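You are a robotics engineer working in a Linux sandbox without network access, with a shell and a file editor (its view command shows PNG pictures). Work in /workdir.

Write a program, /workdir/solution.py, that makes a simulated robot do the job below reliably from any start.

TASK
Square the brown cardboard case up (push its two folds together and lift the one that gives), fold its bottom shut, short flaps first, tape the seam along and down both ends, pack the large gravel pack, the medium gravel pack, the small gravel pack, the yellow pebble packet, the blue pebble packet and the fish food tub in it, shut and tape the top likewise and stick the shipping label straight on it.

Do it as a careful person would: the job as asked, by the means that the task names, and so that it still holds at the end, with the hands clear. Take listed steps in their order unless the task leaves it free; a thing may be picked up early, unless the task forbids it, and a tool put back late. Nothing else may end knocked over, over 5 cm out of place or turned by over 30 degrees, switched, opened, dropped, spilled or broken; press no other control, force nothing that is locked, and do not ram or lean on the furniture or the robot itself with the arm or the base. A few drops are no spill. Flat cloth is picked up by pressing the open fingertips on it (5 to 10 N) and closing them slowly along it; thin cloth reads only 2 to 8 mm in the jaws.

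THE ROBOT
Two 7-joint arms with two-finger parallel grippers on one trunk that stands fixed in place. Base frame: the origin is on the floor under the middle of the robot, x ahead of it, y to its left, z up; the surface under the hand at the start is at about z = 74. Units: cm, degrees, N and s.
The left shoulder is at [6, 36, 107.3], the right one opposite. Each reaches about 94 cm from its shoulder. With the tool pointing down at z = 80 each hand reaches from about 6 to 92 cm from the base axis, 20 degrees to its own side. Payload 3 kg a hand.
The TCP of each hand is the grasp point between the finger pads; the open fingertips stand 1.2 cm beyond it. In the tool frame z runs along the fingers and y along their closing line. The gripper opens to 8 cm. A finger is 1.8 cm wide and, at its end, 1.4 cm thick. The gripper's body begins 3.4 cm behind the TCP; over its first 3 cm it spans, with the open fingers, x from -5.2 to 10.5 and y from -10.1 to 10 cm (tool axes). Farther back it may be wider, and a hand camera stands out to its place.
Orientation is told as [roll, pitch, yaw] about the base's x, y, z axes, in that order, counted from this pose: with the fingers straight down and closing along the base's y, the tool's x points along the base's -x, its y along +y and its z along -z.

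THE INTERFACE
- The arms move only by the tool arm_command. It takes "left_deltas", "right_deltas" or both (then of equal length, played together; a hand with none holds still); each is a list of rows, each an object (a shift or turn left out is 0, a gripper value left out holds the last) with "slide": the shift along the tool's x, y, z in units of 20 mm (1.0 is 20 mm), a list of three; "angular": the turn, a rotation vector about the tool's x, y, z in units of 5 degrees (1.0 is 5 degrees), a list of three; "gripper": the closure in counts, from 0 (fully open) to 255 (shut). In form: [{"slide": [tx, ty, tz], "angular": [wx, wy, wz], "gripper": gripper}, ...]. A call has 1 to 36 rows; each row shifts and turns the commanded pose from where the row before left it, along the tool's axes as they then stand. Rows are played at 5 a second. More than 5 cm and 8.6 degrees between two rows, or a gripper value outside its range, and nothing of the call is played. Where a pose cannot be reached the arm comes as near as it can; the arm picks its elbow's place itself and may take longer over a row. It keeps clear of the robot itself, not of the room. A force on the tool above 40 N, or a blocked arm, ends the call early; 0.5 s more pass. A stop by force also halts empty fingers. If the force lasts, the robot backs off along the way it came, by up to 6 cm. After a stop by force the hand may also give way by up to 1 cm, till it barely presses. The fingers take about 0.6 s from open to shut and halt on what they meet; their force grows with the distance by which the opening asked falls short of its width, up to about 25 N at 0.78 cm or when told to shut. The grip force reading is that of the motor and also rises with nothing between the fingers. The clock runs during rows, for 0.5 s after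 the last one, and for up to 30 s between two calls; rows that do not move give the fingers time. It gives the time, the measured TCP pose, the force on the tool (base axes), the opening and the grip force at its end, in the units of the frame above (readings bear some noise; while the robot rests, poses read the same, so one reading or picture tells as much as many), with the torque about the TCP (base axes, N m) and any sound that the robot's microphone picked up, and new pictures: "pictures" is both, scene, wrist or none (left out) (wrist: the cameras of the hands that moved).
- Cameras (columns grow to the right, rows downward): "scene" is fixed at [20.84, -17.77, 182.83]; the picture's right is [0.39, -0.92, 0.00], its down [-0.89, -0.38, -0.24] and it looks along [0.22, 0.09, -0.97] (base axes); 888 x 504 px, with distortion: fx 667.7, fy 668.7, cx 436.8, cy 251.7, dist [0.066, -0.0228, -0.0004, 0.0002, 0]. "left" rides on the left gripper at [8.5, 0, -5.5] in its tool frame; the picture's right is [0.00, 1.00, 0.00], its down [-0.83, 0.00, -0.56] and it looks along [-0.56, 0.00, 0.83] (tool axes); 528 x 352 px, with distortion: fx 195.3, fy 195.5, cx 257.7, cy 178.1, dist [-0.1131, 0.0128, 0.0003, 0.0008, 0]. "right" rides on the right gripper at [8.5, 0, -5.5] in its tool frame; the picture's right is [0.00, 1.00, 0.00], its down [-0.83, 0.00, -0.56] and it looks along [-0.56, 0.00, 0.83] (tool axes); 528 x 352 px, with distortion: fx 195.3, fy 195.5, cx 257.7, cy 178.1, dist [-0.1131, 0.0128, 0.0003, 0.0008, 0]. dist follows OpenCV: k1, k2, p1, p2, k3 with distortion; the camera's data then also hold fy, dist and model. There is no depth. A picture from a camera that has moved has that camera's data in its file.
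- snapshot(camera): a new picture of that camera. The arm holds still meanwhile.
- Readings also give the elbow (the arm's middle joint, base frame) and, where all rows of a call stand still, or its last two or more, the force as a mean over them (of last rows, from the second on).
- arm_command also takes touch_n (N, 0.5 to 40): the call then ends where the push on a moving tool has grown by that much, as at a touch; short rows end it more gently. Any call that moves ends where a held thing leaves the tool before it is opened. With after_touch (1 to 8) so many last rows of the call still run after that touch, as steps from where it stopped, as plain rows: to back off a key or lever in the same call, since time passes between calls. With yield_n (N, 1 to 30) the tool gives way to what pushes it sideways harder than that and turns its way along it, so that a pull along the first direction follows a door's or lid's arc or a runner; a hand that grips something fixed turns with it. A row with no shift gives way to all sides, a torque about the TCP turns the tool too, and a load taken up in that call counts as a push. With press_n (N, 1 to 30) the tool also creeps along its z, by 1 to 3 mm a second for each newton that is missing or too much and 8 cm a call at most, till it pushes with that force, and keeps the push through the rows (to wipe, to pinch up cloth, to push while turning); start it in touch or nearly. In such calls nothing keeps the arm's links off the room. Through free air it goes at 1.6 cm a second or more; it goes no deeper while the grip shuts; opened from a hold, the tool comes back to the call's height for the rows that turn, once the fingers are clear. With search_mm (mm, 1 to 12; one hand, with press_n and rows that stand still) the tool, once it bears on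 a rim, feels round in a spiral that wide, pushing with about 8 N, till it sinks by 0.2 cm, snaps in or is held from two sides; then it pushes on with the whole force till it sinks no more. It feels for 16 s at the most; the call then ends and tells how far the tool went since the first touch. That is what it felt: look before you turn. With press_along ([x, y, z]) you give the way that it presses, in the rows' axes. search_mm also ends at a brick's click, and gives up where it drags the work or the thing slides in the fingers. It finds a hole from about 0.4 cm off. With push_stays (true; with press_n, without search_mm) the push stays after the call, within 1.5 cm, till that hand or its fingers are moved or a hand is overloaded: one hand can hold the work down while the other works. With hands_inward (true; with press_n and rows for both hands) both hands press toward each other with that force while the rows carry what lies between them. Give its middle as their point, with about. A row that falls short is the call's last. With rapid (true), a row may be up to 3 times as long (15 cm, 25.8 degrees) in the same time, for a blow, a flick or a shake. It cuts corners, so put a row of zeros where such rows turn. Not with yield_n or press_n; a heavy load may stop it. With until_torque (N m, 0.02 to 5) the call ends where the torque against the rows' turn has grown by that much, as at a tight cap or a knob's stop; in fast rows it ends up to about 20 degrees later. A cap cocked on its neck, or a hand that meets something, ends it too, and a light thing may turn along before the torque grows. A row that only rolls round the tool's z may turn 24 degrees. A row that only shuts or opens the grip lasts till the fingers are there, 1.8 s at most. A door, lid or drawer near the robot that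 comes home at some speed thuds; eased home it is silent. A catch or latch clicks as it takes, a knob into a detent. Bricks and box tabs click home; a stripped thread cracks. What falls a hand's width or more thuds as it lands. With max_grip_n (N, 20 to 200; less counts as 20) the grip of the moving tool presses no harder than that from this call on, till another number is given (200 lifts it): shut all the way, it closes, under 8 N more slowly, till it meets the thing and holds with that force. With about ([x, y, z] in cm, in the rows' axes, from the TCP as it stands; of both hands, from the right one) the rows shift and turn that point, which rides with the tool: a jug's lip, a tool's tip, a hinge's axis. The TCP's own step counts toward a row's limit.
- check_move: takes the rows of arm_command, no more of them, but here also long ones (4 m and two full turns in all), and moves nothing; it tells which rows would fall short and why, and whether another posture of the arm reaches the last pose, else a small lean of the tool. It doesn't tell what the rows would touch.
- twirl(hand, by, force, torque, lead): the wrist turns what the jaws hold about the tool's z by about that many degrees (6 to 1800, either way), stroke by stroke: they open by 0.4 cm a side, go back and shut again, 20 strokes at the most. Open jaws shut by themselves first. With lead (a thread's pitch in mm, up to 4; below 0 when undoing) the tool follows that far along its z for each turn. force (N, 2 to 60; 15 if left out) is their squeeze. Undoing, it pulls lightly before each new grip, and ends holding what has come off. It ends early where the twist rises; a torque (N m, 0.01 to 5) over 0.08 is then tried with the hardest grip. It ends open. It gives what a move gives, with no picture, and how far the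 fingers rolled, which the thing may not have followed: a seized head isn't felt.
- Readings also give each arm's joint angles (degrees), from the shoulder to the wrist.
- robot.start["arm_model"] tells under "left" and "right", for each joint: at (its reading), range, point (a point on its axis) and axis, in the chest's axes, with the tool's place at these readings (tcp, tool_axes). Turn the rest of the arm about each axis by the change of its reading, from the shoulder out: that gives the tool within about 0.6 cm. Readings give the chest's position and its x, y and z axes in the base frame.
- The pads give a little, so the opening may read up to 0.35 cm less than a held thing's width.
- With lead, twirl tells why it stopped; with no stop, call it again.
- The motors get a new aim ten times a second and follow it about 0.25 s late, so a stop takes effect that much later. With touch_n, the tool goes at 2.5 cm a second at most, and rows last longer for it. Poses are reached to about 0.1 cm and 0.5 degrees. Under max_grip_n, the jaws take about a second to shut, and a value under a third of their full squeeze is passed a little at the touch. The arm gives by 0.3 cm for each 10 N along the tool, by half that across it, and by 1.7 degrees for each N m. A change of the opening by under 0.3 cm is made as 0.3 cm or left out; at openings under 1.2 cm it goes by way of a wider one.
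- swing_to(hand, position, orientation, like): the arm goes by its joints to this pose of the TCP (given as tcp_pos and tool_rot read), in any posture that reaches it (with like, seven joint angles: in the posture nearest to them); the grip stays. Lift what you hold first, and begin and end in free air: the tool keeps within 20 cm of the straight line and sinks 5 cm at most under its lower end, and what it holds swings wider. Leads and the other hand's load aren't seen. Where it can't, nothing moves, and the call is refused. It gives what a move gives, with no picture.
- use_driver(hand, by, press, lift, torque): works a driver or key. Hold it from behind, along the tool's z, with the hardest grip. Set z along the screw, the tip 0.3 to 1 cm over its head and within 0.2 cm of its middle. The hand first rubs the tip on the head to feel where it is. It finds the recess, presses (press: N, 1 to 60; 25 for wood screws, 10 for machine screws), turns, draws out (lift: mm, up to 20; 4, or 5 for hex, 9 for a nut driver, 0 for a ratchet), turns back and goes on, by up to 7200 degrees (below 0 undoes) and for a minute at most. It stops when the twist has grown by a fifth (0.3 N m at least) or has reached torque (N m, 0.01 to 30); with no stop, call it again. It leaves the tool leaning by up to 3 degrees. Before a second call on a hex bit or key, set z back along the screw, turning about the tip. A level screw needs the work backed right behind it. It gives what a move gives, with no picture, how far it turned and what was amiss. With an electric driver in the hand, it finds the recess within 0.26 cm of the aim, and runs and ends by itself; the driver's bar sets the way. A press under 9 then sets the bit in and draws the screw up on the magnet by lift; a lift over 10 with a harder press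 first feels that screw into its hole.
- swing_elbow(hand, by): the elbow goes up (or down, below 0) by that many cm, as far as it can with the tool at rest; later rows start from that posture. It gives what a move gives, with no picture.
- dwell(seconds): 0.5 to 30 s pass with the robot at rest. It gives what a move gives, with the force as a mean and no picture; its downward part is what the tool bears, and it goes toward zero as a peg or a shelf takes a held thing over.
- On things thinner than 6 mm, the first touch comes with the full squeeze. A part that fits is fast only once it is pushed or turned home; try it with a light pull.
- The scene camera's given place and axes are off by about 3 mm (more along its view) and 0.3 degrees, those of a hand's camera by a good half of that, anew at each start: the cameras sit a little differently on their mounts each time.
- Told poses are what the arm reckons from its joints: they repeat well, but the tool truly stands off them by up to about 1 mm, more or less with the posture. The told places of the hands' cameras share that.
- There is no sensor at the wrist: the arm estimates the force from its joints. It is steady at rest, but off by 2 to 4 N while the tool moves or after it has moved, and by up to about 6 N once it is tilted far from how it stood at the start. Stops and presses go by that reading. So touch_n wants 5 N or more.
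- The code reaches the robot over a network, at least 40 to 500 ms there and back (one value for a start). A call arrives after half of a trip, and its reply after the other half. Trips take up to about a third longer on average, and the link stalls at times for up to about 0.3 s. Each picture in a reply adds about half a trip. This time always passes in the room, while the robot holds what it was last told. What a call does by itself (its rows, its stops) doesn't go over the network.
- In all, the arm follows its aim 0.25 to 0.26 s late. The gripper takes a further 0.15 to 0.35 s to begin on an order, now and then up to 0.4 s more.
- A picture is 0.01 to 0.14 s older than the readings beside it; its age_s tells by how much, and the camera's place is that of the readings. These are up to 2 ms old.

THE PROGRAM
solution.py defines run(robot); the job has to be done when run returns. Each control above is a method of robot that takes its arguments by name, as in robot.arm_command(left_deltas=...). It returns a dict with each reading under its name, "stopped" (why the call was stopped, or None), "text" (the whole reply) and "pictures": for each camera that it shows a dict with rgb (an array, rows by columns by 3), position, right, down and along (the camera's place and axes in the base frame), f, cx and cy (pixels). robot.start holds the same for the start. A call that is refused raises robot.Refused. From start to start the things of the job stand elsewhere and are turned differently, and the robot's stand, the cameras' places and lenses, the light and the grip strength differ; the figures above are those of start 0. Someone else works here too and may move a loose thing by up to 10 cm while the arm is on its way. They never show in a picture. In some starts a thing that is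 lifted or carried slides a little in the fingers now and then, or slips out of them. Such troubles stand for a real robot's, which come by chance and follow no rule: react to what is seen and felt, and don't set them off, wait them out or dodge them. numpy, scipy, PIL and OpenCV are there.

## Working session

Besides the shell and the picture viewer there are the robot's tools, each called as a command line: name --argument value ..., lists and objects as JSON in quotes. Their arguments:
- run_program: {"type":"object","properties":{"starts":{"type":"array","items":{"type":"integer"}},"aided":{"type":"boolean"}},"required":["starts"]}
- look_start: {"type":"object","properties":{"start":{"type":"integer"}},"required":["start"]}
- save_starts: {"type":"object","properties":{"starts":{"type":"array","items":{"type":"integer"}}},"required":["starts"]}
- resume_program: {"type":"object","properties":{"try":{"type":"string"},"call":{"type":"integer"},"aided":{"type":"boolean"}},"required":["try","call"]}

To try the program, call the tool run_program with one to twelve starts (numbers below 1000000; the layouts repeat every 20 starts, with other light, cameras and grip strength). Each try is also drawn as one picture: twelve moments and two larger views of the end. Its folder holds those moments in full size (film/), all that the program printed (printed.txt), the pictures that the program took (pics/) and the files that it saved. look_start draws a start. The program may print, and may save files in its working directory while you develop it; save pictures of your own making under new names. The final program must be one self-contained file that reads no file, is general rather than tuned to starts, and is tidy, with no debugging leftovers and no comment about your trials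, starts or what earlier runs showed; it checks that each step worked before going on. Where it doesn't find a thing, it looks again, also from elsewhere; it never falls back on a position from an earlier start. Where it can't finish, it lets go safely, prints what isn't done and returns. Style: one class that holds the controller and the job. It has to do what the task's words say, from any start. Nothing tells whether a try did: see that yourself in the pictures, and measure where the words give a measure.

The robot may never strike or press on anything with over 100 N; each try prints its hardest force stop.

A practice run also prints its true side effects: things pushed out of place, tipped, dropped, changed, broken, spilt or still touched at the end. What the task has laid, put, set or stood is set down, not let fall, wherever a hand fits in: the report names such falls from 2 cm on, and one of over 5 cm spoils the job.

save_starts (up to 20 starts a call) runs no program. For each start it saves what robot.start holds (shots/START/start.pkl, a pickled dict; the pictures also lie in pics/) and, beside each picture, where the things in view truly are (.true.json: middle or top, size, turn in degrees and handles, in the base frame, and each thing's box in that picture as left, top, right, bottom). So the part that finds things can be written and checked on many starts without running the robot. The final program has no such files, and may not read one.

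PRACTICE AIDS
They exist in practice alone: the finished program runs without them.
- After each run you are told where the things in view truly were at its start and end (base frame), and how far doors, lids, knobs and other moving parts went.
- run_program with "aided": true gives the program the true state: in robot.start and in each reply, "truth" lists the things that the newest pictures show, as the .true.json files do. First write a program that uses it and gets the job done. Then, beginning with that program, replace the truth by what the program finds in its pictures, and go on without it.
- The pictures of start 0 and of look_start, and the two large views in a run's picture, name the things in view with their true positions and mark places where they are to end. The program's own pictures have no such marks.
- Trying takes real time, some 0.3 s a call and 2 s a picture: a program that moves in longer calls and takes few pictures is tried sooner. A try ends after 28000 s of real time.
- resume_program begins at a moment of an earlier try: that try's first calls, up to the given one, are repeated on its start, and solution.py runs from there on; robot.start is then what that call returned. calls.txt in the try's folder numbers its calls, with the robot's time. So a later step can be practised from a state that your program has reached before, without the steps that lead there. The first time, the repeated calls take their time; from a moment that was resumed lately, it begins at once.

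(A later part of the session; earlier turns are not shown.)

```bash
cd /workdir; for r in 032 033 034; do echo == $r; cat runs/$r*/log.txt | sed 's/[a-z]T=-\?0 //g; s/[lrb]W=\(89\|90\|91\) //g; s/l \[[^]]*\] F/lF/; s/r \[[^]]*\] F/rF/' | cut -c1-120 | head -24; done
```

```text
== 032
at lF[-2. -0.  0.] | rF[1. 0. 1.] fB=0 lB=0 rB=-0 ([42.0, -29.8, 87.0], -90.0, 90)
30 lF[-1.  3.  6.] | rF[ 1. -2.  7.] bB=0 fB=0 lB=30 rB=29 ([42.0, -29.8, 87.0], -90.0, 90)
60 lF[-2. -1.  5.] | rF[2. 1. 7.] fB=0 lB=58 rB=58 ([42.1, -29.8, 87.0], -90.0, 90)
90 lF[-4.  3.  7.] | rF[-0. -4.  7.] fB=0 lB=88 rB=89 ([42.1, -29.8, 87.0], -90.0, 90)
110 lF[-2. -1.  6.] | rF[ 0. -2.  7.] lB=105 rB=106 ([42.1, -29.8, 87.0], -90.0, 90)
120 lF[-2. -0.  7.] | rF[-1.  0.  6.] lB=114 rB=116 ([42.1, -29.8, 87.0], -90.0, 90)
130 lF[-0. -3.  5.] | rF[-1.  3.  6.] lB=124 rB=126 ([42.1, -29.8, 87.0], -90.0, 90)
   f1 lB=124 rB=126 ('browncardboardcase', [42.1, -29.8, 87.0], -90.0, 90) ('inside', [50.2, -29.9, 91.5], -90.0, None)
back lF[-1. -0.  2.] | rF[0. 0. 0.] fB=0 lB=75 rB=76 ([42.0, -29.8, 87.0], -90.0, 90)
up lF[-2.  0. -0.] | rF[-0.  0. -1.] bB=0 fB=0 lB=75 rB=76 ([42.0, -29.8, 87.0], -90.0, 90)
   s3 bB=0 fB=0 lB=75 rB=76 ('browncardboardcase', [42.0, -29.8, 87.0], -90.0, 90) ('inside', [50.2, -29.8, 91.5], -90.0
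      bB [58.4, -30.0, 96.1] [0.0, -1.0, 0.0] [58.4, -30.0, 92.0]
      bW [58.4, -30.0, 87.0] [0.0, 0.0, 1.0] [58.1, -42.0, 87.0]
      fB [42.1, -29.8, 96.1] [0.0, 1.0, 0.0] [42.0, -29.8, 92.0]
      lB [50.2, -21.6, 92.8] [1.0, -0.01, 0.0] [50.3, -17.7, 91.7]
      lW [50.3, -17.7, 87.0] [0.0, 0.0, 1.0] [58.3, -18.0, 87.0]
      rB [50.2, -38.1, 92.7] [-1.0, 0.01, 0.0] [50.1, -42.0, 91.7]
      rW [50.2, -42.0, 87.0] [0.0, 0.0, 1.0] [42.1, -41.8, 87.0]
 lF[-2.  0.  0.] | rF[ 0.  1. -1.] bB=0 fB=0 lB=75 rB=76 ([42.0, -29.8, 87.0], -90.0, 90)
== 033
  short left [ 37.84 -23.94 110.26] [ 38.81 -29.85  99.03] [ 0.3 -5.9  0.2] [  0. -10.  -0.] ['left hand out of reach, a
  short right [ 59.96 -36.55 110.09] [ 61.59 -29.85  99.03] [  0.3  -6.8 179.9] [  0. -10. 180.] ['left hand out of reac
at lF[-1. -1.  0.] | rF[ 0. -0.  1.] bB=0 fB=0 lB=75 rB=76 ([42.0, -29.8, 87.0], -90.0, 90)
20 lF[-23.   0.   4.] | rF[23. -1.  6.] bB=10 fB=10 lB=75 rB=76 ([41.9, -29.9, 87.0], -90.0, 90)
  stopped: stopped in row 4 (right hand): the force on the tool passed its limit at 55 N (the readings are from after th
40 lF[-6. -0.  2.] | rF[ 6. -0.  2.] bB=10 fB=10 lB=75 rB=76 ([41.8, -29.9, 87.0], -90.0, 90)
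  stopped: stopped in row 4 (left hand): the force on the tool passed its limit at 57 N (the readings are from after the
60 lF[-4. -0.  2.] | rF[ 4. -0.  2.] bB=10 fB=9 lB=75 rB=76 ([41.7, -30.0, 87.0], -90.0, 90)
  stopped: stopped in row 2 (left hand): the arm was blocked (forearm on the other arm); the commanded pose is now the m
80 lF[-4.  1.  0.] | rF[3. 0. 1.] bB=10 fB=9 lB=75 rB=76 ([41.7, -30.0, 87.0], -90.0, 90)
  stopped: stopped in row 1 (left hand): the arm was blocked (forearm on the other arm); the commanded pose is now the m
90 lF[-3. -2.  0.] | rF[3. 0. 0.] bB=9 fB=9 lB=75 rB=76 ([41.7, -30.0, 87.0], -90.0, 90)
  stopped: stopped in row 4 (left hand): the arm was blocked (forearm on the other arm); the commanded pose is now the m
93 lF[-5.  0.  1.] | rF[ 4. -0.  1.] bB=10 fB=10 lB=75 rB=76 ([41.7, -30.1, 87.0], -90.0, 90)
   g1 bB=10 bT=1 fB=10 lB=75 rB=76 ('browncardboardcase', [41.7, -30.1, 87.0], -90.0, 90) ('inside', [49.8, -30.1, 91.5]
  stopped: stopped in row 4 (left hand): the arm was blocked (forearm on the other arm); the commanded pose is now the m
back lF[-4.  1.  0.] | rF[ 4. -0.  0.] bB=8 bT=1 fB=10 lB=75 rB=76 ([41.6, -30.1, 87.0], -90.0, 90)
up lF[-1. -1.  1.] | rF[ 0. -1. -1.] bB=1 bT=1 fB=1 lB=75 rB=76 ([41.6, -30.1, 87.0], -90.0, 90)
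   s3 bB=1 fB=1 lB=75 rB=76 ('browncardboardcase', [41.6, -30.1, 87.0], -90.0, 90) ('inside', [49.8, -30.1, 91.5], -90.0
      bB [57.8, -30.1, 96.1] [0.0, -1.0, 0.0] [57.9, -30.1, 92.0]
      bW [57.9, -30.1, 87.0] [0.0, 0.0, 1.0] [57.7, -42.1, 87.0]
      fB [41.7, -30.1, 96.1] [0.0, 1.0, 0.0] [41.6, -30.1, 92.0]
      lB [49.8, -21.8, 92.8] [1.0, 0.0, 0.0] [49.8, -17.9, 91.7]
      lW [49.8, -17.9, 87.0] [0.0, 0.0, 1.0] [57.8, -18.1, 87.0]
== 034
at lF[-1. -0.  1.] | rF[0. 1. 2.] bB=0 lB=0 rB=-0 ([42.0, -29.8, 87.0], -90.0, 90)
30 lF[-2.  3.  4.] | rF[ 1. -2.  6.] bB=0 fB=0 lB=29 rB=30 ([42.0, -29.9, 87.0], -90.0, 90)
60 lF[-2.  0.  5.] | rF[1. 0. 8.] bB=0 fB=0 lB=58 rB=59 ([42.0, -29.9, 87.0], -90.0, 90)
90 lF[-3.  3.  6.] | rF[ 0. -3.  7.] bB=0 fB=0 lB=87 rB=89 ([42.1, -29.9, 87.0], -90.0, 90)
110 lF[-3.  1.  6.] | rF[-0. -2.  7.] bB=0 lB=104 rB=105 ([42.1, -29.9, 87.0], -90.0, 90)
130 lF[-2. -2.  6.] | rF[-1.  2.  6.] bB=0 lB=124 rB=125 ([42.0, -29.9, 87.0], -90.0, 90)
138 lF[-2. -3.  4.] | rF[-1.  4.  5.] fB=0 lB=132 rB=133 ([42.0, -29.9, 87.0], -90.0, 90)
145 lF[-2. -2.  4.] | rF[-1.  3.  5.] fB=0 lB=138 rB=140 ([42.0, -29.9, 87.0], -90.0, 90)
held lF[-2. -2.  3.] | rF[-0.  4.  4.] fB=0 lB=142 rB=142 ([42.0, -29.9, 87.0], -90.0, 90)
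back lF[-0. -0.  0.] | rF[2. 1. 1.] bB=0 fB=0 lB=86 rB=86 ([42.0, -30.0, 87.0], -90.0, 90)
up lF[-2.  1. -1.] | rF[-0.  0. -1.] bB=0 fB=0 lB=86 rB=86 ([42.0, -30.0, 87.0], -90.0, 90)
[11.5, -37.7, 139.51]
[13.7, -62.19, 125.1] [89.7, -60.2, -72.5, 115.0, -56.3, 91.7, -150.0]
at lF[-1.  0.  0.] | rF[-0. -1.  2.] bB=0 bT=1 fB=0 lB=86 rB=86 ([42.0, -30.0, 87.0], -90.0, 90)
20 lF[-6.  0.  1.] | rF[ 5. -0.  2.] bB=19 fB=18 lB=86 rB=86 ([42.0, -30.0, 87.0], -90.0, 90)
40 lF[-3. -1.  5.] | rF[ 2. -1.  9.] bB=38 fB=37 lB=86 rB=86 ([42.0, -30.0, 87.0], -90.0, 90)
60 lF[-7.  0.  2.] | rF[ 6. -0.  2.] bB=57 fB=58 lB=88 rB=88 ([41.9, -30.0, 87.0], -91.0, 90)
80 lF[ 2. -1.  6.] | rF[-3. -0.  7.] bB=78 fB=76 lB=89 rB=89 ([42.0, -30.0, 87.0], -90.0, 90)
90 lF[3. 1. 5.] | rF[-4. -1.  6.] bB=88 fB=86 lB=90 rB=90 ([42.0, -30.0, 87.0], -90.0, 90)
93 lF[ 2. -0.  6.] | rF[-4. -1.  8.] bB=90 fB=89 lB=90 rB=90 ([42.0, -30.0, 87.0], -90.0, 90)
   g1 bB=90 bT=2 fB=89 lB=90 rB=90 ('browncardboardcase', [42.0, -30.0, 87.0], -90.0, 90) ('inside', [50.2, -30.0, 91.5]
[2.41, 5.09, 117.29] [26.58, -57.31, 120.99]
back lF[-0.  0.  1.] | rF[-1. -0. -0.] bB=53 bT=2 fB=53 lB=88 rB=88 ([42.0, -30.0, 87.0], -90.0, 90)
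up lF[ 0. -0. -1.] | rF[-1. -1. -0.] bB=53 bT=2 fB=53 lB=88 rB=88 ([42.0, -30.0, 87.0], -90.0, 90)
```

```bash
cd /workdir; ls
```

```text
crop.py
dbg.py
e1.py
e10.py
e11.py
e12.py
e13.py
e14.py
e2.py
e3.py
e4.py
e5.py
e6.py
e7.py
e8.py
e9.py
gdbg.py
geo.py
gt.py
gun.py
kin.py
lg.sh
lib0.py
mk.sh
pics
runs
shots
show.py
solution.py
start0
steps.py
tmp
tools_mont.py
```

```bash
cd /workdir; cat lib0.py; cat dbg.py gdbg.py gt.py; cat mk.sh lg.sh
```

```text
import numpy as np, cv2, math, pickle, os
from scipy.spatial.transform import Rotation as Rot
R0=np.diag([-1.,1,-1])
def rot(r=0,p=0,y=0): return Rot.from_euler('xyz',[r,p,y],degrees=True).as_matrix()@R0
def rpy(R): return Rot.from_matrix(R@R0.T).as_euler('xyz',degrees=True)
def unit(v): v=np.array(v,float); return v/np.linalg.norm(v)
def frame(z,x):
    z=unit(z); x=np.array(x,float); x=unit(x-z*(x@z)); return np.column_stack([x,np.cross(z,x),z])
def camframe(target,campos,down):
    a=unit(np.array(target,float)-campos); d=np.array(down,float); d=unit(d-a*(d@a)); r=np.cross(d,a)
    C=np.column_stack([r,d,a]); Ct=np.column_stack([[0,1,0],unit([-.827,0,-.563]),unit([-.563,0,.827])])
    R=C@Ct.T
    return np.array(campos,float)-R@np.array([8.5,0,-5.5]),R
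_log=open('log.txt','w')
def print(*a):
    import builtins; builtins.print(*a,file=_log,flush=True)
np.set_printoptions(precision=2,suppress=True,linewidth=200)
def V(*a): return np.array(a,float)
class Abort(Exception): pass
class B:
    strict=True
    def __init__(s,robot):
        s.r=robot; s.o=robot.start; s.n=0; s.cmd={}; s.sync()
    def sync(s,*hs):
        for h in hs or ('left','right'): s.cmd[h]=(s.pos(h),s.R(h))
    def cp(s,h): return s.cmd[h][0].copy()
    def cR(s,h): return s.cmd[h][1].copy()
    def pos(s,h): return np.array(s.o[h+'_tcp_pos'],float)
    def R(s,h): return rot(*s.o[h+'_tool_rot'])
    def rows(s,h,way,n,g=None):
        p,R=s.cmd[h]; out=[]
        for (p1,R1),k in zip(way,n):
            p1=p if p1 is None else np.array(p1,float); R1=R if R1 is None else R1
            w=Rot.from_matrix(R.T@R1).as_rotvec()/k; d=(p1-p)/k
            for i in range(k):
                row={'slide':[float(x) for x in R.T@d/2],'angular':[float(x) for x in np.degrees(w)/5]}
                if g is not None: row['gripper']=int(g)
                out.append(row); R=R@Rot.from_rotvec(w).as_matrix()
            p=p1
        s.cmd[h]=(p,R)
        return out
    def count(s,h,way,step,ang):
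        p,R=s.cmd[h]; n=[]
        for p1,R1 in way:
            p1=p if p1 is None else np.array(p1,float); R1=R if R1 is None else R1
            n.append(max(1,math.ceil(np.linalg.norm(p1-p)/step),math.ceil(np.degrees(Rot.from_matrix(R.T@R1).magnitude())/ang))); p,R=p1,R1
        return n
    def path(s,left=None,right=None,step=4,ang=8,g={},**kw):
        W={h:w for h,w in (('left',left),('right',right)) if w is not None}
        ns=[s.count(h,w,step,ang) for h,w in W.items()]
        n=[max(x) for x in zip(*ns)]
        rows={h:s.rows(h,w,n,g.get(h)) for h,w in W.items()}
        N=sum(n)
        for i in range(0,N,36):
            k=dict(kw)
            if i+36<N: k.pop('pictures',None)
            s.o=s.r.arm_command(**{h+'_deltas':r[i:i+36] for h,r in rows.items()},**k)
            if s.o['stopped']:
                print('  stopped:',s.o['stopped'][:110])
                if s.strict and 'touch_n' not in kw: raise Abort()
                s.sync(*(() if 'limit' in s.o['stopped'] else W)); break
        else:
            for h,w in W.items():
                if 'press_n' in kw or 'yield_n' in kw: s.sync(h)
                elif np.linalg.norm(s.pos(h)-s.cp(h))>1.5 or Rot.from_matrix(s.R(h).T@s.cR(h)).magnitude()>0.1:
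                    print('  short',h,s.pos(h),s.cp(h),rpy(s.R(h)),rpy(s.cR(h)),[l for l in s.o['text'].split('\n') if ':' not in l[:26] or 'note' in l[:10]]); s.sync(h)
                    if s.strict: raise Abort()
        return s.o
    def go(s,h,p=None,R=None,g=None,**kw): return s.path(**{h:[(p,R)]},g={h:g},**kw)
    def grip(s,h,g,n=3,**kw):
        s.o=s.r.arm_command(**{h+'_deltas':[{'gripper':int(g)}]*n},**kw); return s.o
    def swing(s,h,p,R,like=None):
        k={} if like is None else {'like':[float(x) for x in like]}
        s.o=s.r.swing_to(hand=h,position=[float(x) for x in p],orientation=[float(x) for x in rpy(R)],**k); s.sync(h); return s.o
    def snap(s,c,name=None):
        o=s.r.snapshot(camera=c); p=o['pictures'][c]
        if name:
            cv2.imwrite(name+'.png',p['rgb'][:,:,::-1]); pickle.dump((p,o.get('truth')),open(name+'.pkl','wb'))
        s.last=o
        return p
    def st(s,tag=''):
        o=s.o
        print(tag,'t=%.1f'%o['clock'],' | '.join('%s p%s r%s F%s w%.2f'%(h[0],o[h+'_tcp_pos'],o[h+'_tool_rot'],o[h+'_contact_force'],o[h+'_width']) for h in ('left','right')))

def Rx(a): return Rot.from_euler('x',a,degrees=True).as_matrix()
def Ry(a): return Rot.from_euler('y',a,degrees=True).as_matrix()
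def Rz(a): return Rot.from_euler('z',a,degrees=True).as_matrix()
def sind(a): return math.sin(math.radians(a))
def cosd(a): return math.cos(math.radians(a))
def gunpose(c,az,phi,pitch=21,ug=-4.8):
    s=V(cosd(az),sind(az),0); z=V(0,0,1)
    u=-(cosd(phi)*s+sind(phi)*z); v=-sind(phi)*s+cosd(phi)*z; G=np.column_stack([u,v,np.cross(u,v)])
    return V(*c)+G@V(ug-14.1,3.35,0),G@rot(0,-pitch,0)

def run(robot):
    b=B(robot)
    try: main(b)
    except Abort:
        print('ABORT',[l[:300] for l in b.o['text'].split('\n') if ':' not in l[:26] or 'stopped' in l[:10]]); b.st(); print(b.o['left_joint angles'],b.o['right_joint angles'],b.o['left_elbow'],b.o['right_elbow']); truth(b,'abort')
def short(n): return n.replace('brown cardboard case ','').replace(' flap','').replace('bottom','B').replace('top','T').replace(' wall','W').replace('front','f').replace('back','b').replace('left','l').replace('right','r').replace(' ','')
def truth(b,name=None,cams=('scene','left','right'),full=False):
    T={}; ims=[]
    for c in cams:
        o=b.r.snapshot(camera=c); p=o['pictures'][c]
        for t in o.get('truth') or []: T[short(t['name'])]=t
        ims.append(cv2.resize(p['rgb'],(620,352),interpolation=cv2.INTER_AREA) if c=='scene' else p['rgb'])
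        if name: pickle.dump(p,open(name+'_'+c+'.pkl','wb'))
    if name: cv2.imwrite(name+'.png',np.hstack(ims)[:,:,::-1])
    print('  ',name,' '.join('%s=%.0f'%(k,t['now']) for k,t in sorted(T.items()) if 'now' in t), *[(k,t.get('top') or t.get('centre'),t.get('yaw'),t.get('tilt')) for k,t in T.items() if k in('inside','bluetapegun','browncardboardcase') or 'tape' in k and k!='bluetapegun'])
    if full:
        for k,t in sorted(T.items()):
            if 'now' in t: print('     ',k,t['centre'],t['axis'],t['pivot'])
    return T
def tr(b,tag=''):
    o=b.o; T={short(t['name']):t for t in o.get('truth') or []}
    c=T.get('browncardboardcase')
    print(tag,' | '.join('%s %s F%s'%(h[0],np.round(o[h+'_tcp_pos'],1),np.round(o[h+'_contact_force'],0)) for h in ('left','right')),' '.join('%s=%.0f'%(k,t['now']) for k,t in sorted(T.items()) if 'now' in t),(c['centre'],c['yaw'],c['tilt']) if c else '')
    return T
def tl(T):
    return ['%s %s'%(t['name'],[v for k,v in t.items() if k in('centre','size','top')] if 'gun' not in t['name'] else t['centre']) for t in T or [] if 'tape' in t['name'] or 'strip' in t['name']]
def tp(b,tag=''):
    o=b.o
    extra=[l[:80] for l in o['text'].split('\n') if not l.startswith(('left','right','clock','chest','stop'))]
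    print(tag,np.round(o['right_tcp_pos'],1),'F',o['right_contact_force'],'T',o['right_torque'],'w',o['right_width'],*extra,*tl(o.get('truth')))
def shot(b,name,c='left'): b.snap(c,name)
X,Y,top=50.15,-30.1,92.15
def G(y,z,phi): return gunpose(V(X,Y-y,z+0.25),-90,phi)
def mv(b,tag,*w,**k):
    b.path(right=[G(*x) for x in w],**k); o=b.o; T={short(t['name']):t for t in o['truth']}
    print(tag,np.round(w[-1],2),'F',o['right_contact_force'],o['right_torque'][0],'w',o['right_width'],'L',o['left_contact_force'][2],'q4',round(o['right_joint angles'][3]),T['inside']['top'] if 'inside' in T else '',*[l for l in o['text'].split('\n') if l.startswith('heard')])
#!/bin/bash
cat "$@" > /workdir/solution.py
#!/bin/bash
d=$(ls -d /workdir/runs/* | sort | tail -1); echo $d; cat $d/log.txt | sed 's/stops so far: [0-9]*, the hardest at [0-9]* N//; s/blue tape gun//; s/[a-z][BT]=-\?0 //g; s/[lrb]W=\(89\|90\|91\) //g; s/browncardboardcase/case/g' | tail -${1:-60} | cut -c1-${2:-260}; tail -5 $d/printed.txt 2>/dev/null
```

```bash
cd /workdir; cat steps.py gun.py; echo ------; cat e7.py; echo -----; cat e9.py; echo -----; cat e10.py
```

```text
def ramp(t,a,b): return min(1,max(0,(t-a)/(b-a)))
SIDE=(('left',1),('right',-1))
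def both(b,P,**k): return b.path(left=[p['left'] for p in P],right=[p['right'] for p in P],**k)
def square(b,X,yl,yr,tmax=133):
    r0=8
    def hold(tip,rho): R=Rx(rho)@rot(); return tip-R@V(0,-4,1.2),R
    p,R=hold(V(X,yr-1.2,74.32),r0)
    b.path(left=[(V(X,yl+1.9,95),rot(0,0,-90))],right=[(p+V(0,0,15),R)])
    b.path(left=[(V(X,yl+1.9,75.35),None)],right=[(p,None)],step=1.5)
    b.snap('scene')
    b.go('right',p+V(0,5,0),touch_n=8,step=0.3); tr(b)
    b.path(left=[(b.cp('left')+V(0,-0.6,0),None)],right=[(b.cp('right')+V(0,0.4,0),None)],step=0.3); tr(b)
    yL=b.cp('left')[1]-0.9; yR=(b.cp('right')+b.cR('right')@V(0,-4,1.2))[1]; pre=yR-(yL-40); print('pre',pre)
    def y0(t): return yL-min(14,16*(1-cosd(t)))
    def lh(t):
        ll=62*ramp(t,30,92); h=8*ramp(t,34,88); R=Rx(-ll)@rot(0,0,-90)
        c=V(X,y0(t)-max(0,h-0.45)*cosd(t)/sind(t)+0.6*ramp(t,34,44),74.15+h)
        return c-R@V(-0.9,0,1.2)+V(0,0,1.8*sind(ll)*(1-ramp(t,40,60))),R
    def rh(t,dz=0,dy=0):
        rho=r0+7*ramp(t,15,40); dep=0.55+(8*sind(rho)-0.25-0.55)*ramp(t,10,40)
        y=y0(t)-24-16*cosd(t)+pre*(1-ramp(t,20,40))-0.15*ramp(t,60,80)+dy
        y+=dep*math.tan(math.radians(rho)) if t<90-rho else dep*cosd(t)/sind(t)
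        return hold(V(X,y,74.3+16*sind(t)-dep+dz),rho)
    for ts in ([4,6,8,10],[12,14,17,20],[25],[30],[35,40],[45,50],[55,60],[65,70],[75,80],[85,90],[95,100],[107]):
        b.path(left=[lh(t) for t in ts],right=[rh(t) for t in ts],step=0.7); tr(b,ts[-1])
    p=b.cp('left')
    b.path(left=[(p+V(0,2,1),None),(p+V(0,5,9),None),(V(X-5,yl+15,102),rot(0,0,-90))],step=2); tr(b,'off')
    b.path(right=[rh(t) for t in (111,115,120,125,129,tmax)],step=0.7); tr(b,tmax)
    b.o=b.r.dwell(seconds=14)
    b.path(right=[rh(t,.4) for t in (125,120,115,110,105,100,95,90,85)],step=0.7); tr(b,'back')
    b.path(right=[(b.cp('right')+V(0,-1,1.5),None),(b.cp('right')+V(0,-3,7),None)],step=1); tr(b)
def roll(b,c,c1,off,psi0=-45,turn=90,zm=90.8):
    """c, c1: box middle before and after; off: grip offset (x,z) before"""
    sg=55
    def hands(c,psi,gap):
        out={}; o=Ry(psi-psi0)@V(off[0],0,off[1])
        for h,s in SIDE:
            R=Ry(psi)@Rx(-s*sg)@rot(); out[h]=(c+o+V(0,s*(12.3+gap),0)-R@V(0,-1.3*s,1.2),R)
        return out
    both(b,[hands(c+V(0,0,12),psi0,5),hands(c+V(0,0,2),psi0,2.5),hands(c,psi0,1.)],g={'left':255,'right':255}); tr(b,'at')
    b.snap('scene')
    both(b,[hands(c,psi0,-1.5)],touch_n=6,step=0.2); tr(b,'touch')
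    H=hands(c,psi0,0); gap=(b.cp('left')[1]-b.cp('right')[1]-(H['left'][0][1]-H['right'][0][1]))/2; print('gap',gap)
    gap-=0.6
    both(b,[hands(c,psi0,gap)],step=0.2); tr(b,'squeeze')
    m=V(c1[0],c1[1],zm)
    both(b,[hands(c+V(0,0,2),psi0,gap),hands(m,psi0,gap)],step=1.5); tr(b,'lift')
    for k in range(3): both(b,[hands(m,psi0+turn*(j+5*k)/15,gap) for j in range(1,6)]); tr(b,'turn')
    both(b,[hands(c1+V(0,0,0.7),psi0+turn,gap)],step=1.5); tr(b,'low')
    both(b,[hands(c1-V(0,0,0.2),psi0+turn,gap)],step=0.3); tr(b,'down')
    both(b,[hands(c1,psi0+turn,0.7)],step=0.3); tr(b,'free')
    both(b,[hands(c1+V(0,0,2),psi0+turn,2),hands(c1+V(0,0,14),psi0+turn,6)],step=3); tr(b,'away')
def shortflaps(b,c,top,bmax=145):
    def hands(be,r,extra=0):
        out={}
        for h,s in SIDE:
            R=Rx(-s*15)@rot(); tip=V(c[0],c[1]+s*(12-r*sind(be)+0.15*cosd(be)+extra),top-0.45+r*cosd(be)+0.15*sind(be))
            k=ramp(be,80,100)
            out[h]=(tip-R@V(0,-s*(5.4-1.4*k),1.2),R)
        return out
    both(b,[hands(0,14,3),hands(0,5.5,2.5)],g={'left':0,'right':0}); tr(b,'at'); b.snap('scene')
    for bs in ((0,10,20,30),(40,50,60),(70,80,90),(100,110),(120,130),(138,),(bmax,)):
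        both(b,[hands(x,5.5-2*ramp(x,20,90)) for x in bs],step=0.7); tr(b,bs[-1])
    b.o=b.r.dwell(seconds=20); tr(b,'held')
    both(b,[hands(x,3.5) for x in (130,110,90,70)],step=0.7); tr(b,'back')
    b.path(left=[(b.cp('left')+V(0,3,12),None)],right=[(b.cp('right')+V(0,-3,12),None)],step=2); tr(b,'up')
def longflaps(b,c,top,dwell=20):
    def hands(be,r,extra=0):
        out={}
        for h,s in (('left',-1),('right',1)):
            lam=10+25*ramp(be,0,60)
            R=Ry(s*lam)@rot(0,0,0 if s<0 else 180); tip=V(c[0]+s*(8.15-r*sind(be)+0.15*cosd(be)+extra),c[1]-2.5*s,top-0.15+r*cosd(be)+0.15*sind(be))
            out[h]=(tip-R@V(-0.9+1.8*ramp(be,50,60),0,1.2),R)
        return out
    both(b,[hands(0,16,3),hands(0,6,2)],g={'left':0,'right':0}); tr(b,'at'); b.snap('scene')
    for bs in ((0,10,20),(30,40),(50,60),(70,80),(85,90),(93,)):
        both(b,[hands(x,6-1.5*ramp(x,20,90)) for x in bs],step=0.7); tr(b,bs[-1])
    truth(b,'g1')
    print(b.o['left_elbow'],b.o['right_elbow'])
    b.o=b.r.dwell(seconds=dwell)
    both(b,[hands(x,4.5) for x in (75,60,45,30)],step=0.7); tr(b,'back')
    b.path(left=[(b.cp('left')+V(-3,0,8),None)],right=[(b.cp('right')+V(2,0,8),None)],step=2); tr(b,'up')
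NAT={'left':[0,0,0,125,0,55,0],'right':[0,0,0,125,0,55,0]}
def holdseam(b,c,top,y=8,lean=20,dz=0.):
    R=Rx(-lean)@rot(0,0,-90); p=V(c[0],c[1]+y,top+0.1+dz)-R@V(0.9,0,1.2)
    return p,R
def turn_to(b,h,p1,R1,long=False,n=30):
    p0,R0_=b.cp(h),b.cR(h); w=Rot.from_matrix(R1@R0_.T).as_rotvec(); a=np.linalg.norm(w)
    if long: w=w/a*(a-2*np.pi)
    b.path(**{h:[(p0+(p1-p0)*t,Rot.from_rotvec(w*t).as_matrix()@R0_) for t in np.linspace(0,1,n+1)[1:]]})
------
def square(b,X,yl,yr,yend):
    b.path(left=[(V(X,yl+1.2,95),rot(0,0,-90))],right=[(V(X,yr-2,95),rot(0,0,90))])
    b.path(left=[(V(X,yl+1.2,75.35),None)],right=[(V(X,yr-2,75.35),None)],step=1.5)
    b.snap('scene')
    b.go('right',V(X,yr+3,75.35),touch_n=8,step=0.3); tr(b)
    b.path(left=[(b.cp('left')+V(0,-0.7,0),None)],right=[(b.cp('right')+V(0,0.4,0),None)],step=0.3); tr(b)
    cl=V(0,-0.9,-0.8); cr=V(0,0.9,-0.6)
    p=b.cp('right')+cr; q=b.cp('left')+cl; D0=q[1]-p[1]
    def poses(t,f,sh,ll):
        D=math.sqrt(24**2+16**2+2*24*16*cosd(t)); al=math.degrees(math.asin(16*sind(t)/D))
        be=al*(1-f); d=D+D0-40+1.0*min(1,max(0,(t-10)/30))
        L=q+V(0,-24+24*cosd(al-be)+sh*(yend-q[1]),24*sind(al-be)); R=L+V(0,-d*cosd(be),d*sind(be)-0.55)
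        lr=ll*0.5
        return (L-Rx(-ll)@cl,Rx(-ll)@rot(0,0,-90)),(R-Rx(lr)@cr,Rx(lr)@rot(0,0,90))
    def up(t):
        f=min(1,max(0,(t-20)/50)); return poses(t,f,f,min(35,max(0,(t-45)*0.6)))
    def down(t):
        f=min(1,max(0,(t-65)/45)); return poses(t,f,1,min(35,max(0,(t-45)*0.6)))
    def sweep(fn,ts):
        P=[fn(t) for t in ts]
        b.path(left=[a for a,_ in P],right=[a for _,a in P],step=0.7); return tr(b,ts[-1])
    sweep(up,[4,6,9,12,16,20,25,30])
    for ts in ([35,40,45,50],[55,60,65,70],[75,80,85,90],[95,100,105,110],[115,120],[125]): sweep(up,ts)
    for ts in ([120,115,110],[105,100],[95,90],[85,80],[75,70],[65,60],[55,50]): sweep(down,ts)
    b.path(left=[(b.cp('left')+V(0,2,1),None),(b.cp('left')+V(0,4,22),rot(0,0,-90))],right=[(b.cp('right')+V(0,-2,1),None),(b.cp('right')+V(0,-2,10),rot(0,0,90))],step=2)
def run(robot):
    b=B(robot)
    square(b,49,-8,-48,-20)
    T=truth(b,'s1',full=True)
    c=V(*T['bW']['centre']); th=math.degrees(math.asin((c[2]-74.15)/16)); print('theta',th,c)
    p=c+V(0,-4.5,1.6)
    b.go('right',p+V(0,0,3),rot(0,0,90),g=90); b.go('right',p,step=1); tr(b,'over')
    p=p+V(0,0,-0.45)
    def arc(t): return p+V(0,-16*(cosd(t)-cosd(th)),16*(sind(t)-sind(th))-0.25*min(1,max(0,(t-th)/15)))
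    for t in (th,65,70,75,80,90,100,110,120,130,140,150):
        if t<th: continue
        b.go('right',arc(t),step=0.7); tr(b,t)
    truth(b,'s2')
    for t in (140,130,120,110,100,90):
        b.go('right',arc(t)+V(0,0,0.6),step=0.7); tr(b,t)
    b.go('right',b.cp('right')+V(0,0,5),step=1)
    truth(b,'s3',full=True)
-----
def ramp(t,a,b): return min(1,max(0,(t-a)/(b-a)))
def overfold(b,X,y0,th,tmax):
    rho=15; dep=8*sind(rho)-0.25; ll=58; hl=5.0
    def rh(t,dy=0,dz=0):
        R=Rx(rho)@rot(); d=dep*math.tan(math.radians(rho)) if t<90-rho else dep*cosd(t)/sind(t)
        return V(X,y0-24-16*cosd(t)+d-0.15+dy,74.3+16*sind(t)-dep+dz)-R@V(0,-4,1.2),R
    def lh(t,dy=0):
        R=Rx(-ll)@rot(0,0,-90); c=V(X,y0-(hl-0.3)*cosd(t)/sind(t)+0.15/sind(t)+dy,74+hl)
        return c-R@V(-0.3,0,1.2),R
    pl,Rl=lh(th,3); pr,Rr=rh(th,-1.5,1.5)
    b.path(left=[(pl+V(0,0,12),Rl),(pl,Rl)],right=[(pr+V(0,0,8),Rr),(pr,Rr)],step=3)
    b.snap('scene')
    b.path(left=[lh(th)],right=[rh(th)],step=0.7); tr(b,'on')
    for t in (70,80,90,100,110):
        b.path(left=[lh(t-5),lh(t)],right=[rh(t-5),rh(t,0,-0.1)],step=0.7); tr(b,t)
    b.path(left=[lh(115,0.5),lh(120,3),(lh(120,6)[0]+V(0,0,2),None)],right=[rh(115,0,-.1),rh(120,0,-.1),rh(120,0,-.1)],step=0.7); tr(b,120)
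    b.path(left=[(b.cp('left')+V(0,6,6),None),(V(X-5,y0+30,100),rot(0,0,-90))])
    for t in (130,140,tmax): b.path(right=[rh(t-5),rh(t)],step=0.7); tr(b,t)
    truth(b,'s1')
    for t in (140,130,120,110,100): b.path(right=[rh(t+5,0,.3),rh(t,0,.3)],step=0.7); tr(b,t)
    b.go('right',b.cp('right')+V(0,-1.5,1.5),step=0.5); tr(b)
    b.go('right',b.cp('right')+V(0,-3,6),step=1); tr(b)
def run(robot):
    b=B(robot)
    overfold(b,49.1,-20.6,59,150)
    truth(b,'s2',full=True)
-----
def ramp(t,a,b): return min(1,max(0,(t-a)/(b-a)))
def square(b,X,yl,yr,tmax=133):
    r0=8
    def hold(tip,rho): R=Rx(rho)@rot(); return tip-R@V(0,-4,1.2),R
    p,R=hold(V(X,yr-1.2,74.32),r0)
    b.path(left=[(V(X,yl+1.9,95),rot(0,0,-90))],right=[(p+V(0,0,15),R)])
    b.path(left=[(V(X,yl+1.9,75.35),None)],right=[(p,None)],step=1.5)
    b.snap('scene')
    b.go('right',p+V(0,5,0),touch_n=8,step=0.3); tr(b)
    b.path(left=[(b.cp('left')+V(0,-0.6,0),None)],right=[(b.cp('right')+V(0,0.4,0),None)],step=0.3); tr(b)
    yL=b.cp('left')[1]-0.9; yR=(b.cp('right')+b.cR('right')@V(0,-4,1.2))[1]; pre=yR-(yL-40); print('pre',pre)
    def y0(t): return yL-min(14,16*(1-cosd(t)))
    def lh(t):
        ll=62*ramp(t,35,102); h=8*ramp(t,28,98); R=Rx(-ll)@rot(0,0,-90)
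        c=V(X,y0(t)-max(0,h-0.45)*cosd(t)/sind(t)+0.15*ramp(t,28,40),74.15+h)
        return c-R@V(-0.9,0,1.2),R
    def rh(t,dz=0):
        rho=r0+7*ramp(t,15,50); dep=0.55+(8*sind(rho)-0.25-0.55)*ramp(t,10,60)
        y=y0(t)-24-16*cosd(t)+pre*(1-ramp(t,14,36))-0.15*ramp(t,60,80)
        dy=dep*math.tan(math.radians(rho)) if t<90-rho else dep*cosd(t)/sind(t)
        return hold(V(X,y+dy,74.3+16*sind(t)-dep+dz),rho)
    for ts in ([4,6],[8,10],[12,14],[17,20],[25,30],[35,40],[45,50],[55,60],[65,70],[75,80],[85,90],[95,100],[105]):
        b.path(left=[lh(t) for t in ts],right=[rh(t) for t in ts],step=0.7); tr(b,ts[-1])
    p=b.cp('left')
    b.path(left=[(p+V(0,2,1),None),(p+V(0,5,9),None),(V(X-5,yl+15,102),rot(0,0,-90))],step=2); tr(b,'off')
    for t in (115,125,tmax): b.path(right=[rh(t-4),rh(t)],step=0.7); tr(b,t)
    for t in (120,110,100,90,85): b.path(right=[rh(t+5,.4),rh(t,.4)],step=0.7); tr(b,t)
    b.go('right',b.cp('right')+V(0,-1,1.5),step=0.5); tr(b)
    b.go('right',b.cp('right')+V(0,-3,6),step=2); tr(b)
def roll(b,c,c1,psi0=-45,turn=90,name='r'):
    sg=52
    def hands(c,psi,gap):
        out={}
        for h,s in (('left',1),('right',-1)):
            R=Ry(psi)@Rx(-s*sg)@rot(0,0,-90*s); out[h]=(c+V(0,s*(12.15+gap),0)-R@V(-0.9,0,1.2),R)
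        return out
    def move(P,**k): b.path(left=[p['left'] for p in P],right=[p['right'] for p in P],**k)
    move([hands(c+V(0,0,14),psi0,4),hands(c,psi0,2)],g={'left':64,'right':64}); tr(b,'at')
    b.snap('scene')
    move([hands(c,psi0,-1.5)],touch_n=6,step=0.2); tr(b,'touch')
    gap=(b.cp('left')[1]-b.cp('right')[1]-(hands(c,psi0,0)['left'][0][1]-hands(c,psi0,0)['right'][0][1]))/2; print('gap',gap)
    gap-=0.35
    move([hands(c,psi0,gap)],step=0.2); tr(b,'squeeze')
    m=V(c1[0],c1[1],90.8)
    move([hands(c+V(0,0,3),psi0,gap)],step=1); tr(b,'lift')
    move([hands(m,psi0,gap)],step=2); tr(b,'lift')
    for k in range(3):
        move([hands(m,psi0+turn*(k+j/5)/3,gap) for j in range(1,6)]); tr(b,'turn')
    move([hands(c1+V(0,0,0.7),psi0+turn,gap)],step=1.5); tr(b,'low')
    move([hands(c1-V(0,0,0.2),psi0+turn,gap)],step=0.3); tr(b,'down')
    move([hands(c1,psi0+turn,0.7)],step=0.3); tr(b,'free')
    move([hands(c1,psi0+turn,3),hands(c1+V(0,0,14),psi0+turn,6)],step=3); tr(b,'away')
def run(robot):
    b=B(robot)
    square(b,49,-8,-48)
    T=truth(b,'s1')
    c=V(*T['bW']['centre']); c[2]=82.3
    roll(b,c,V(46,-30,87))
    truth(b,'s2',full=True)
```

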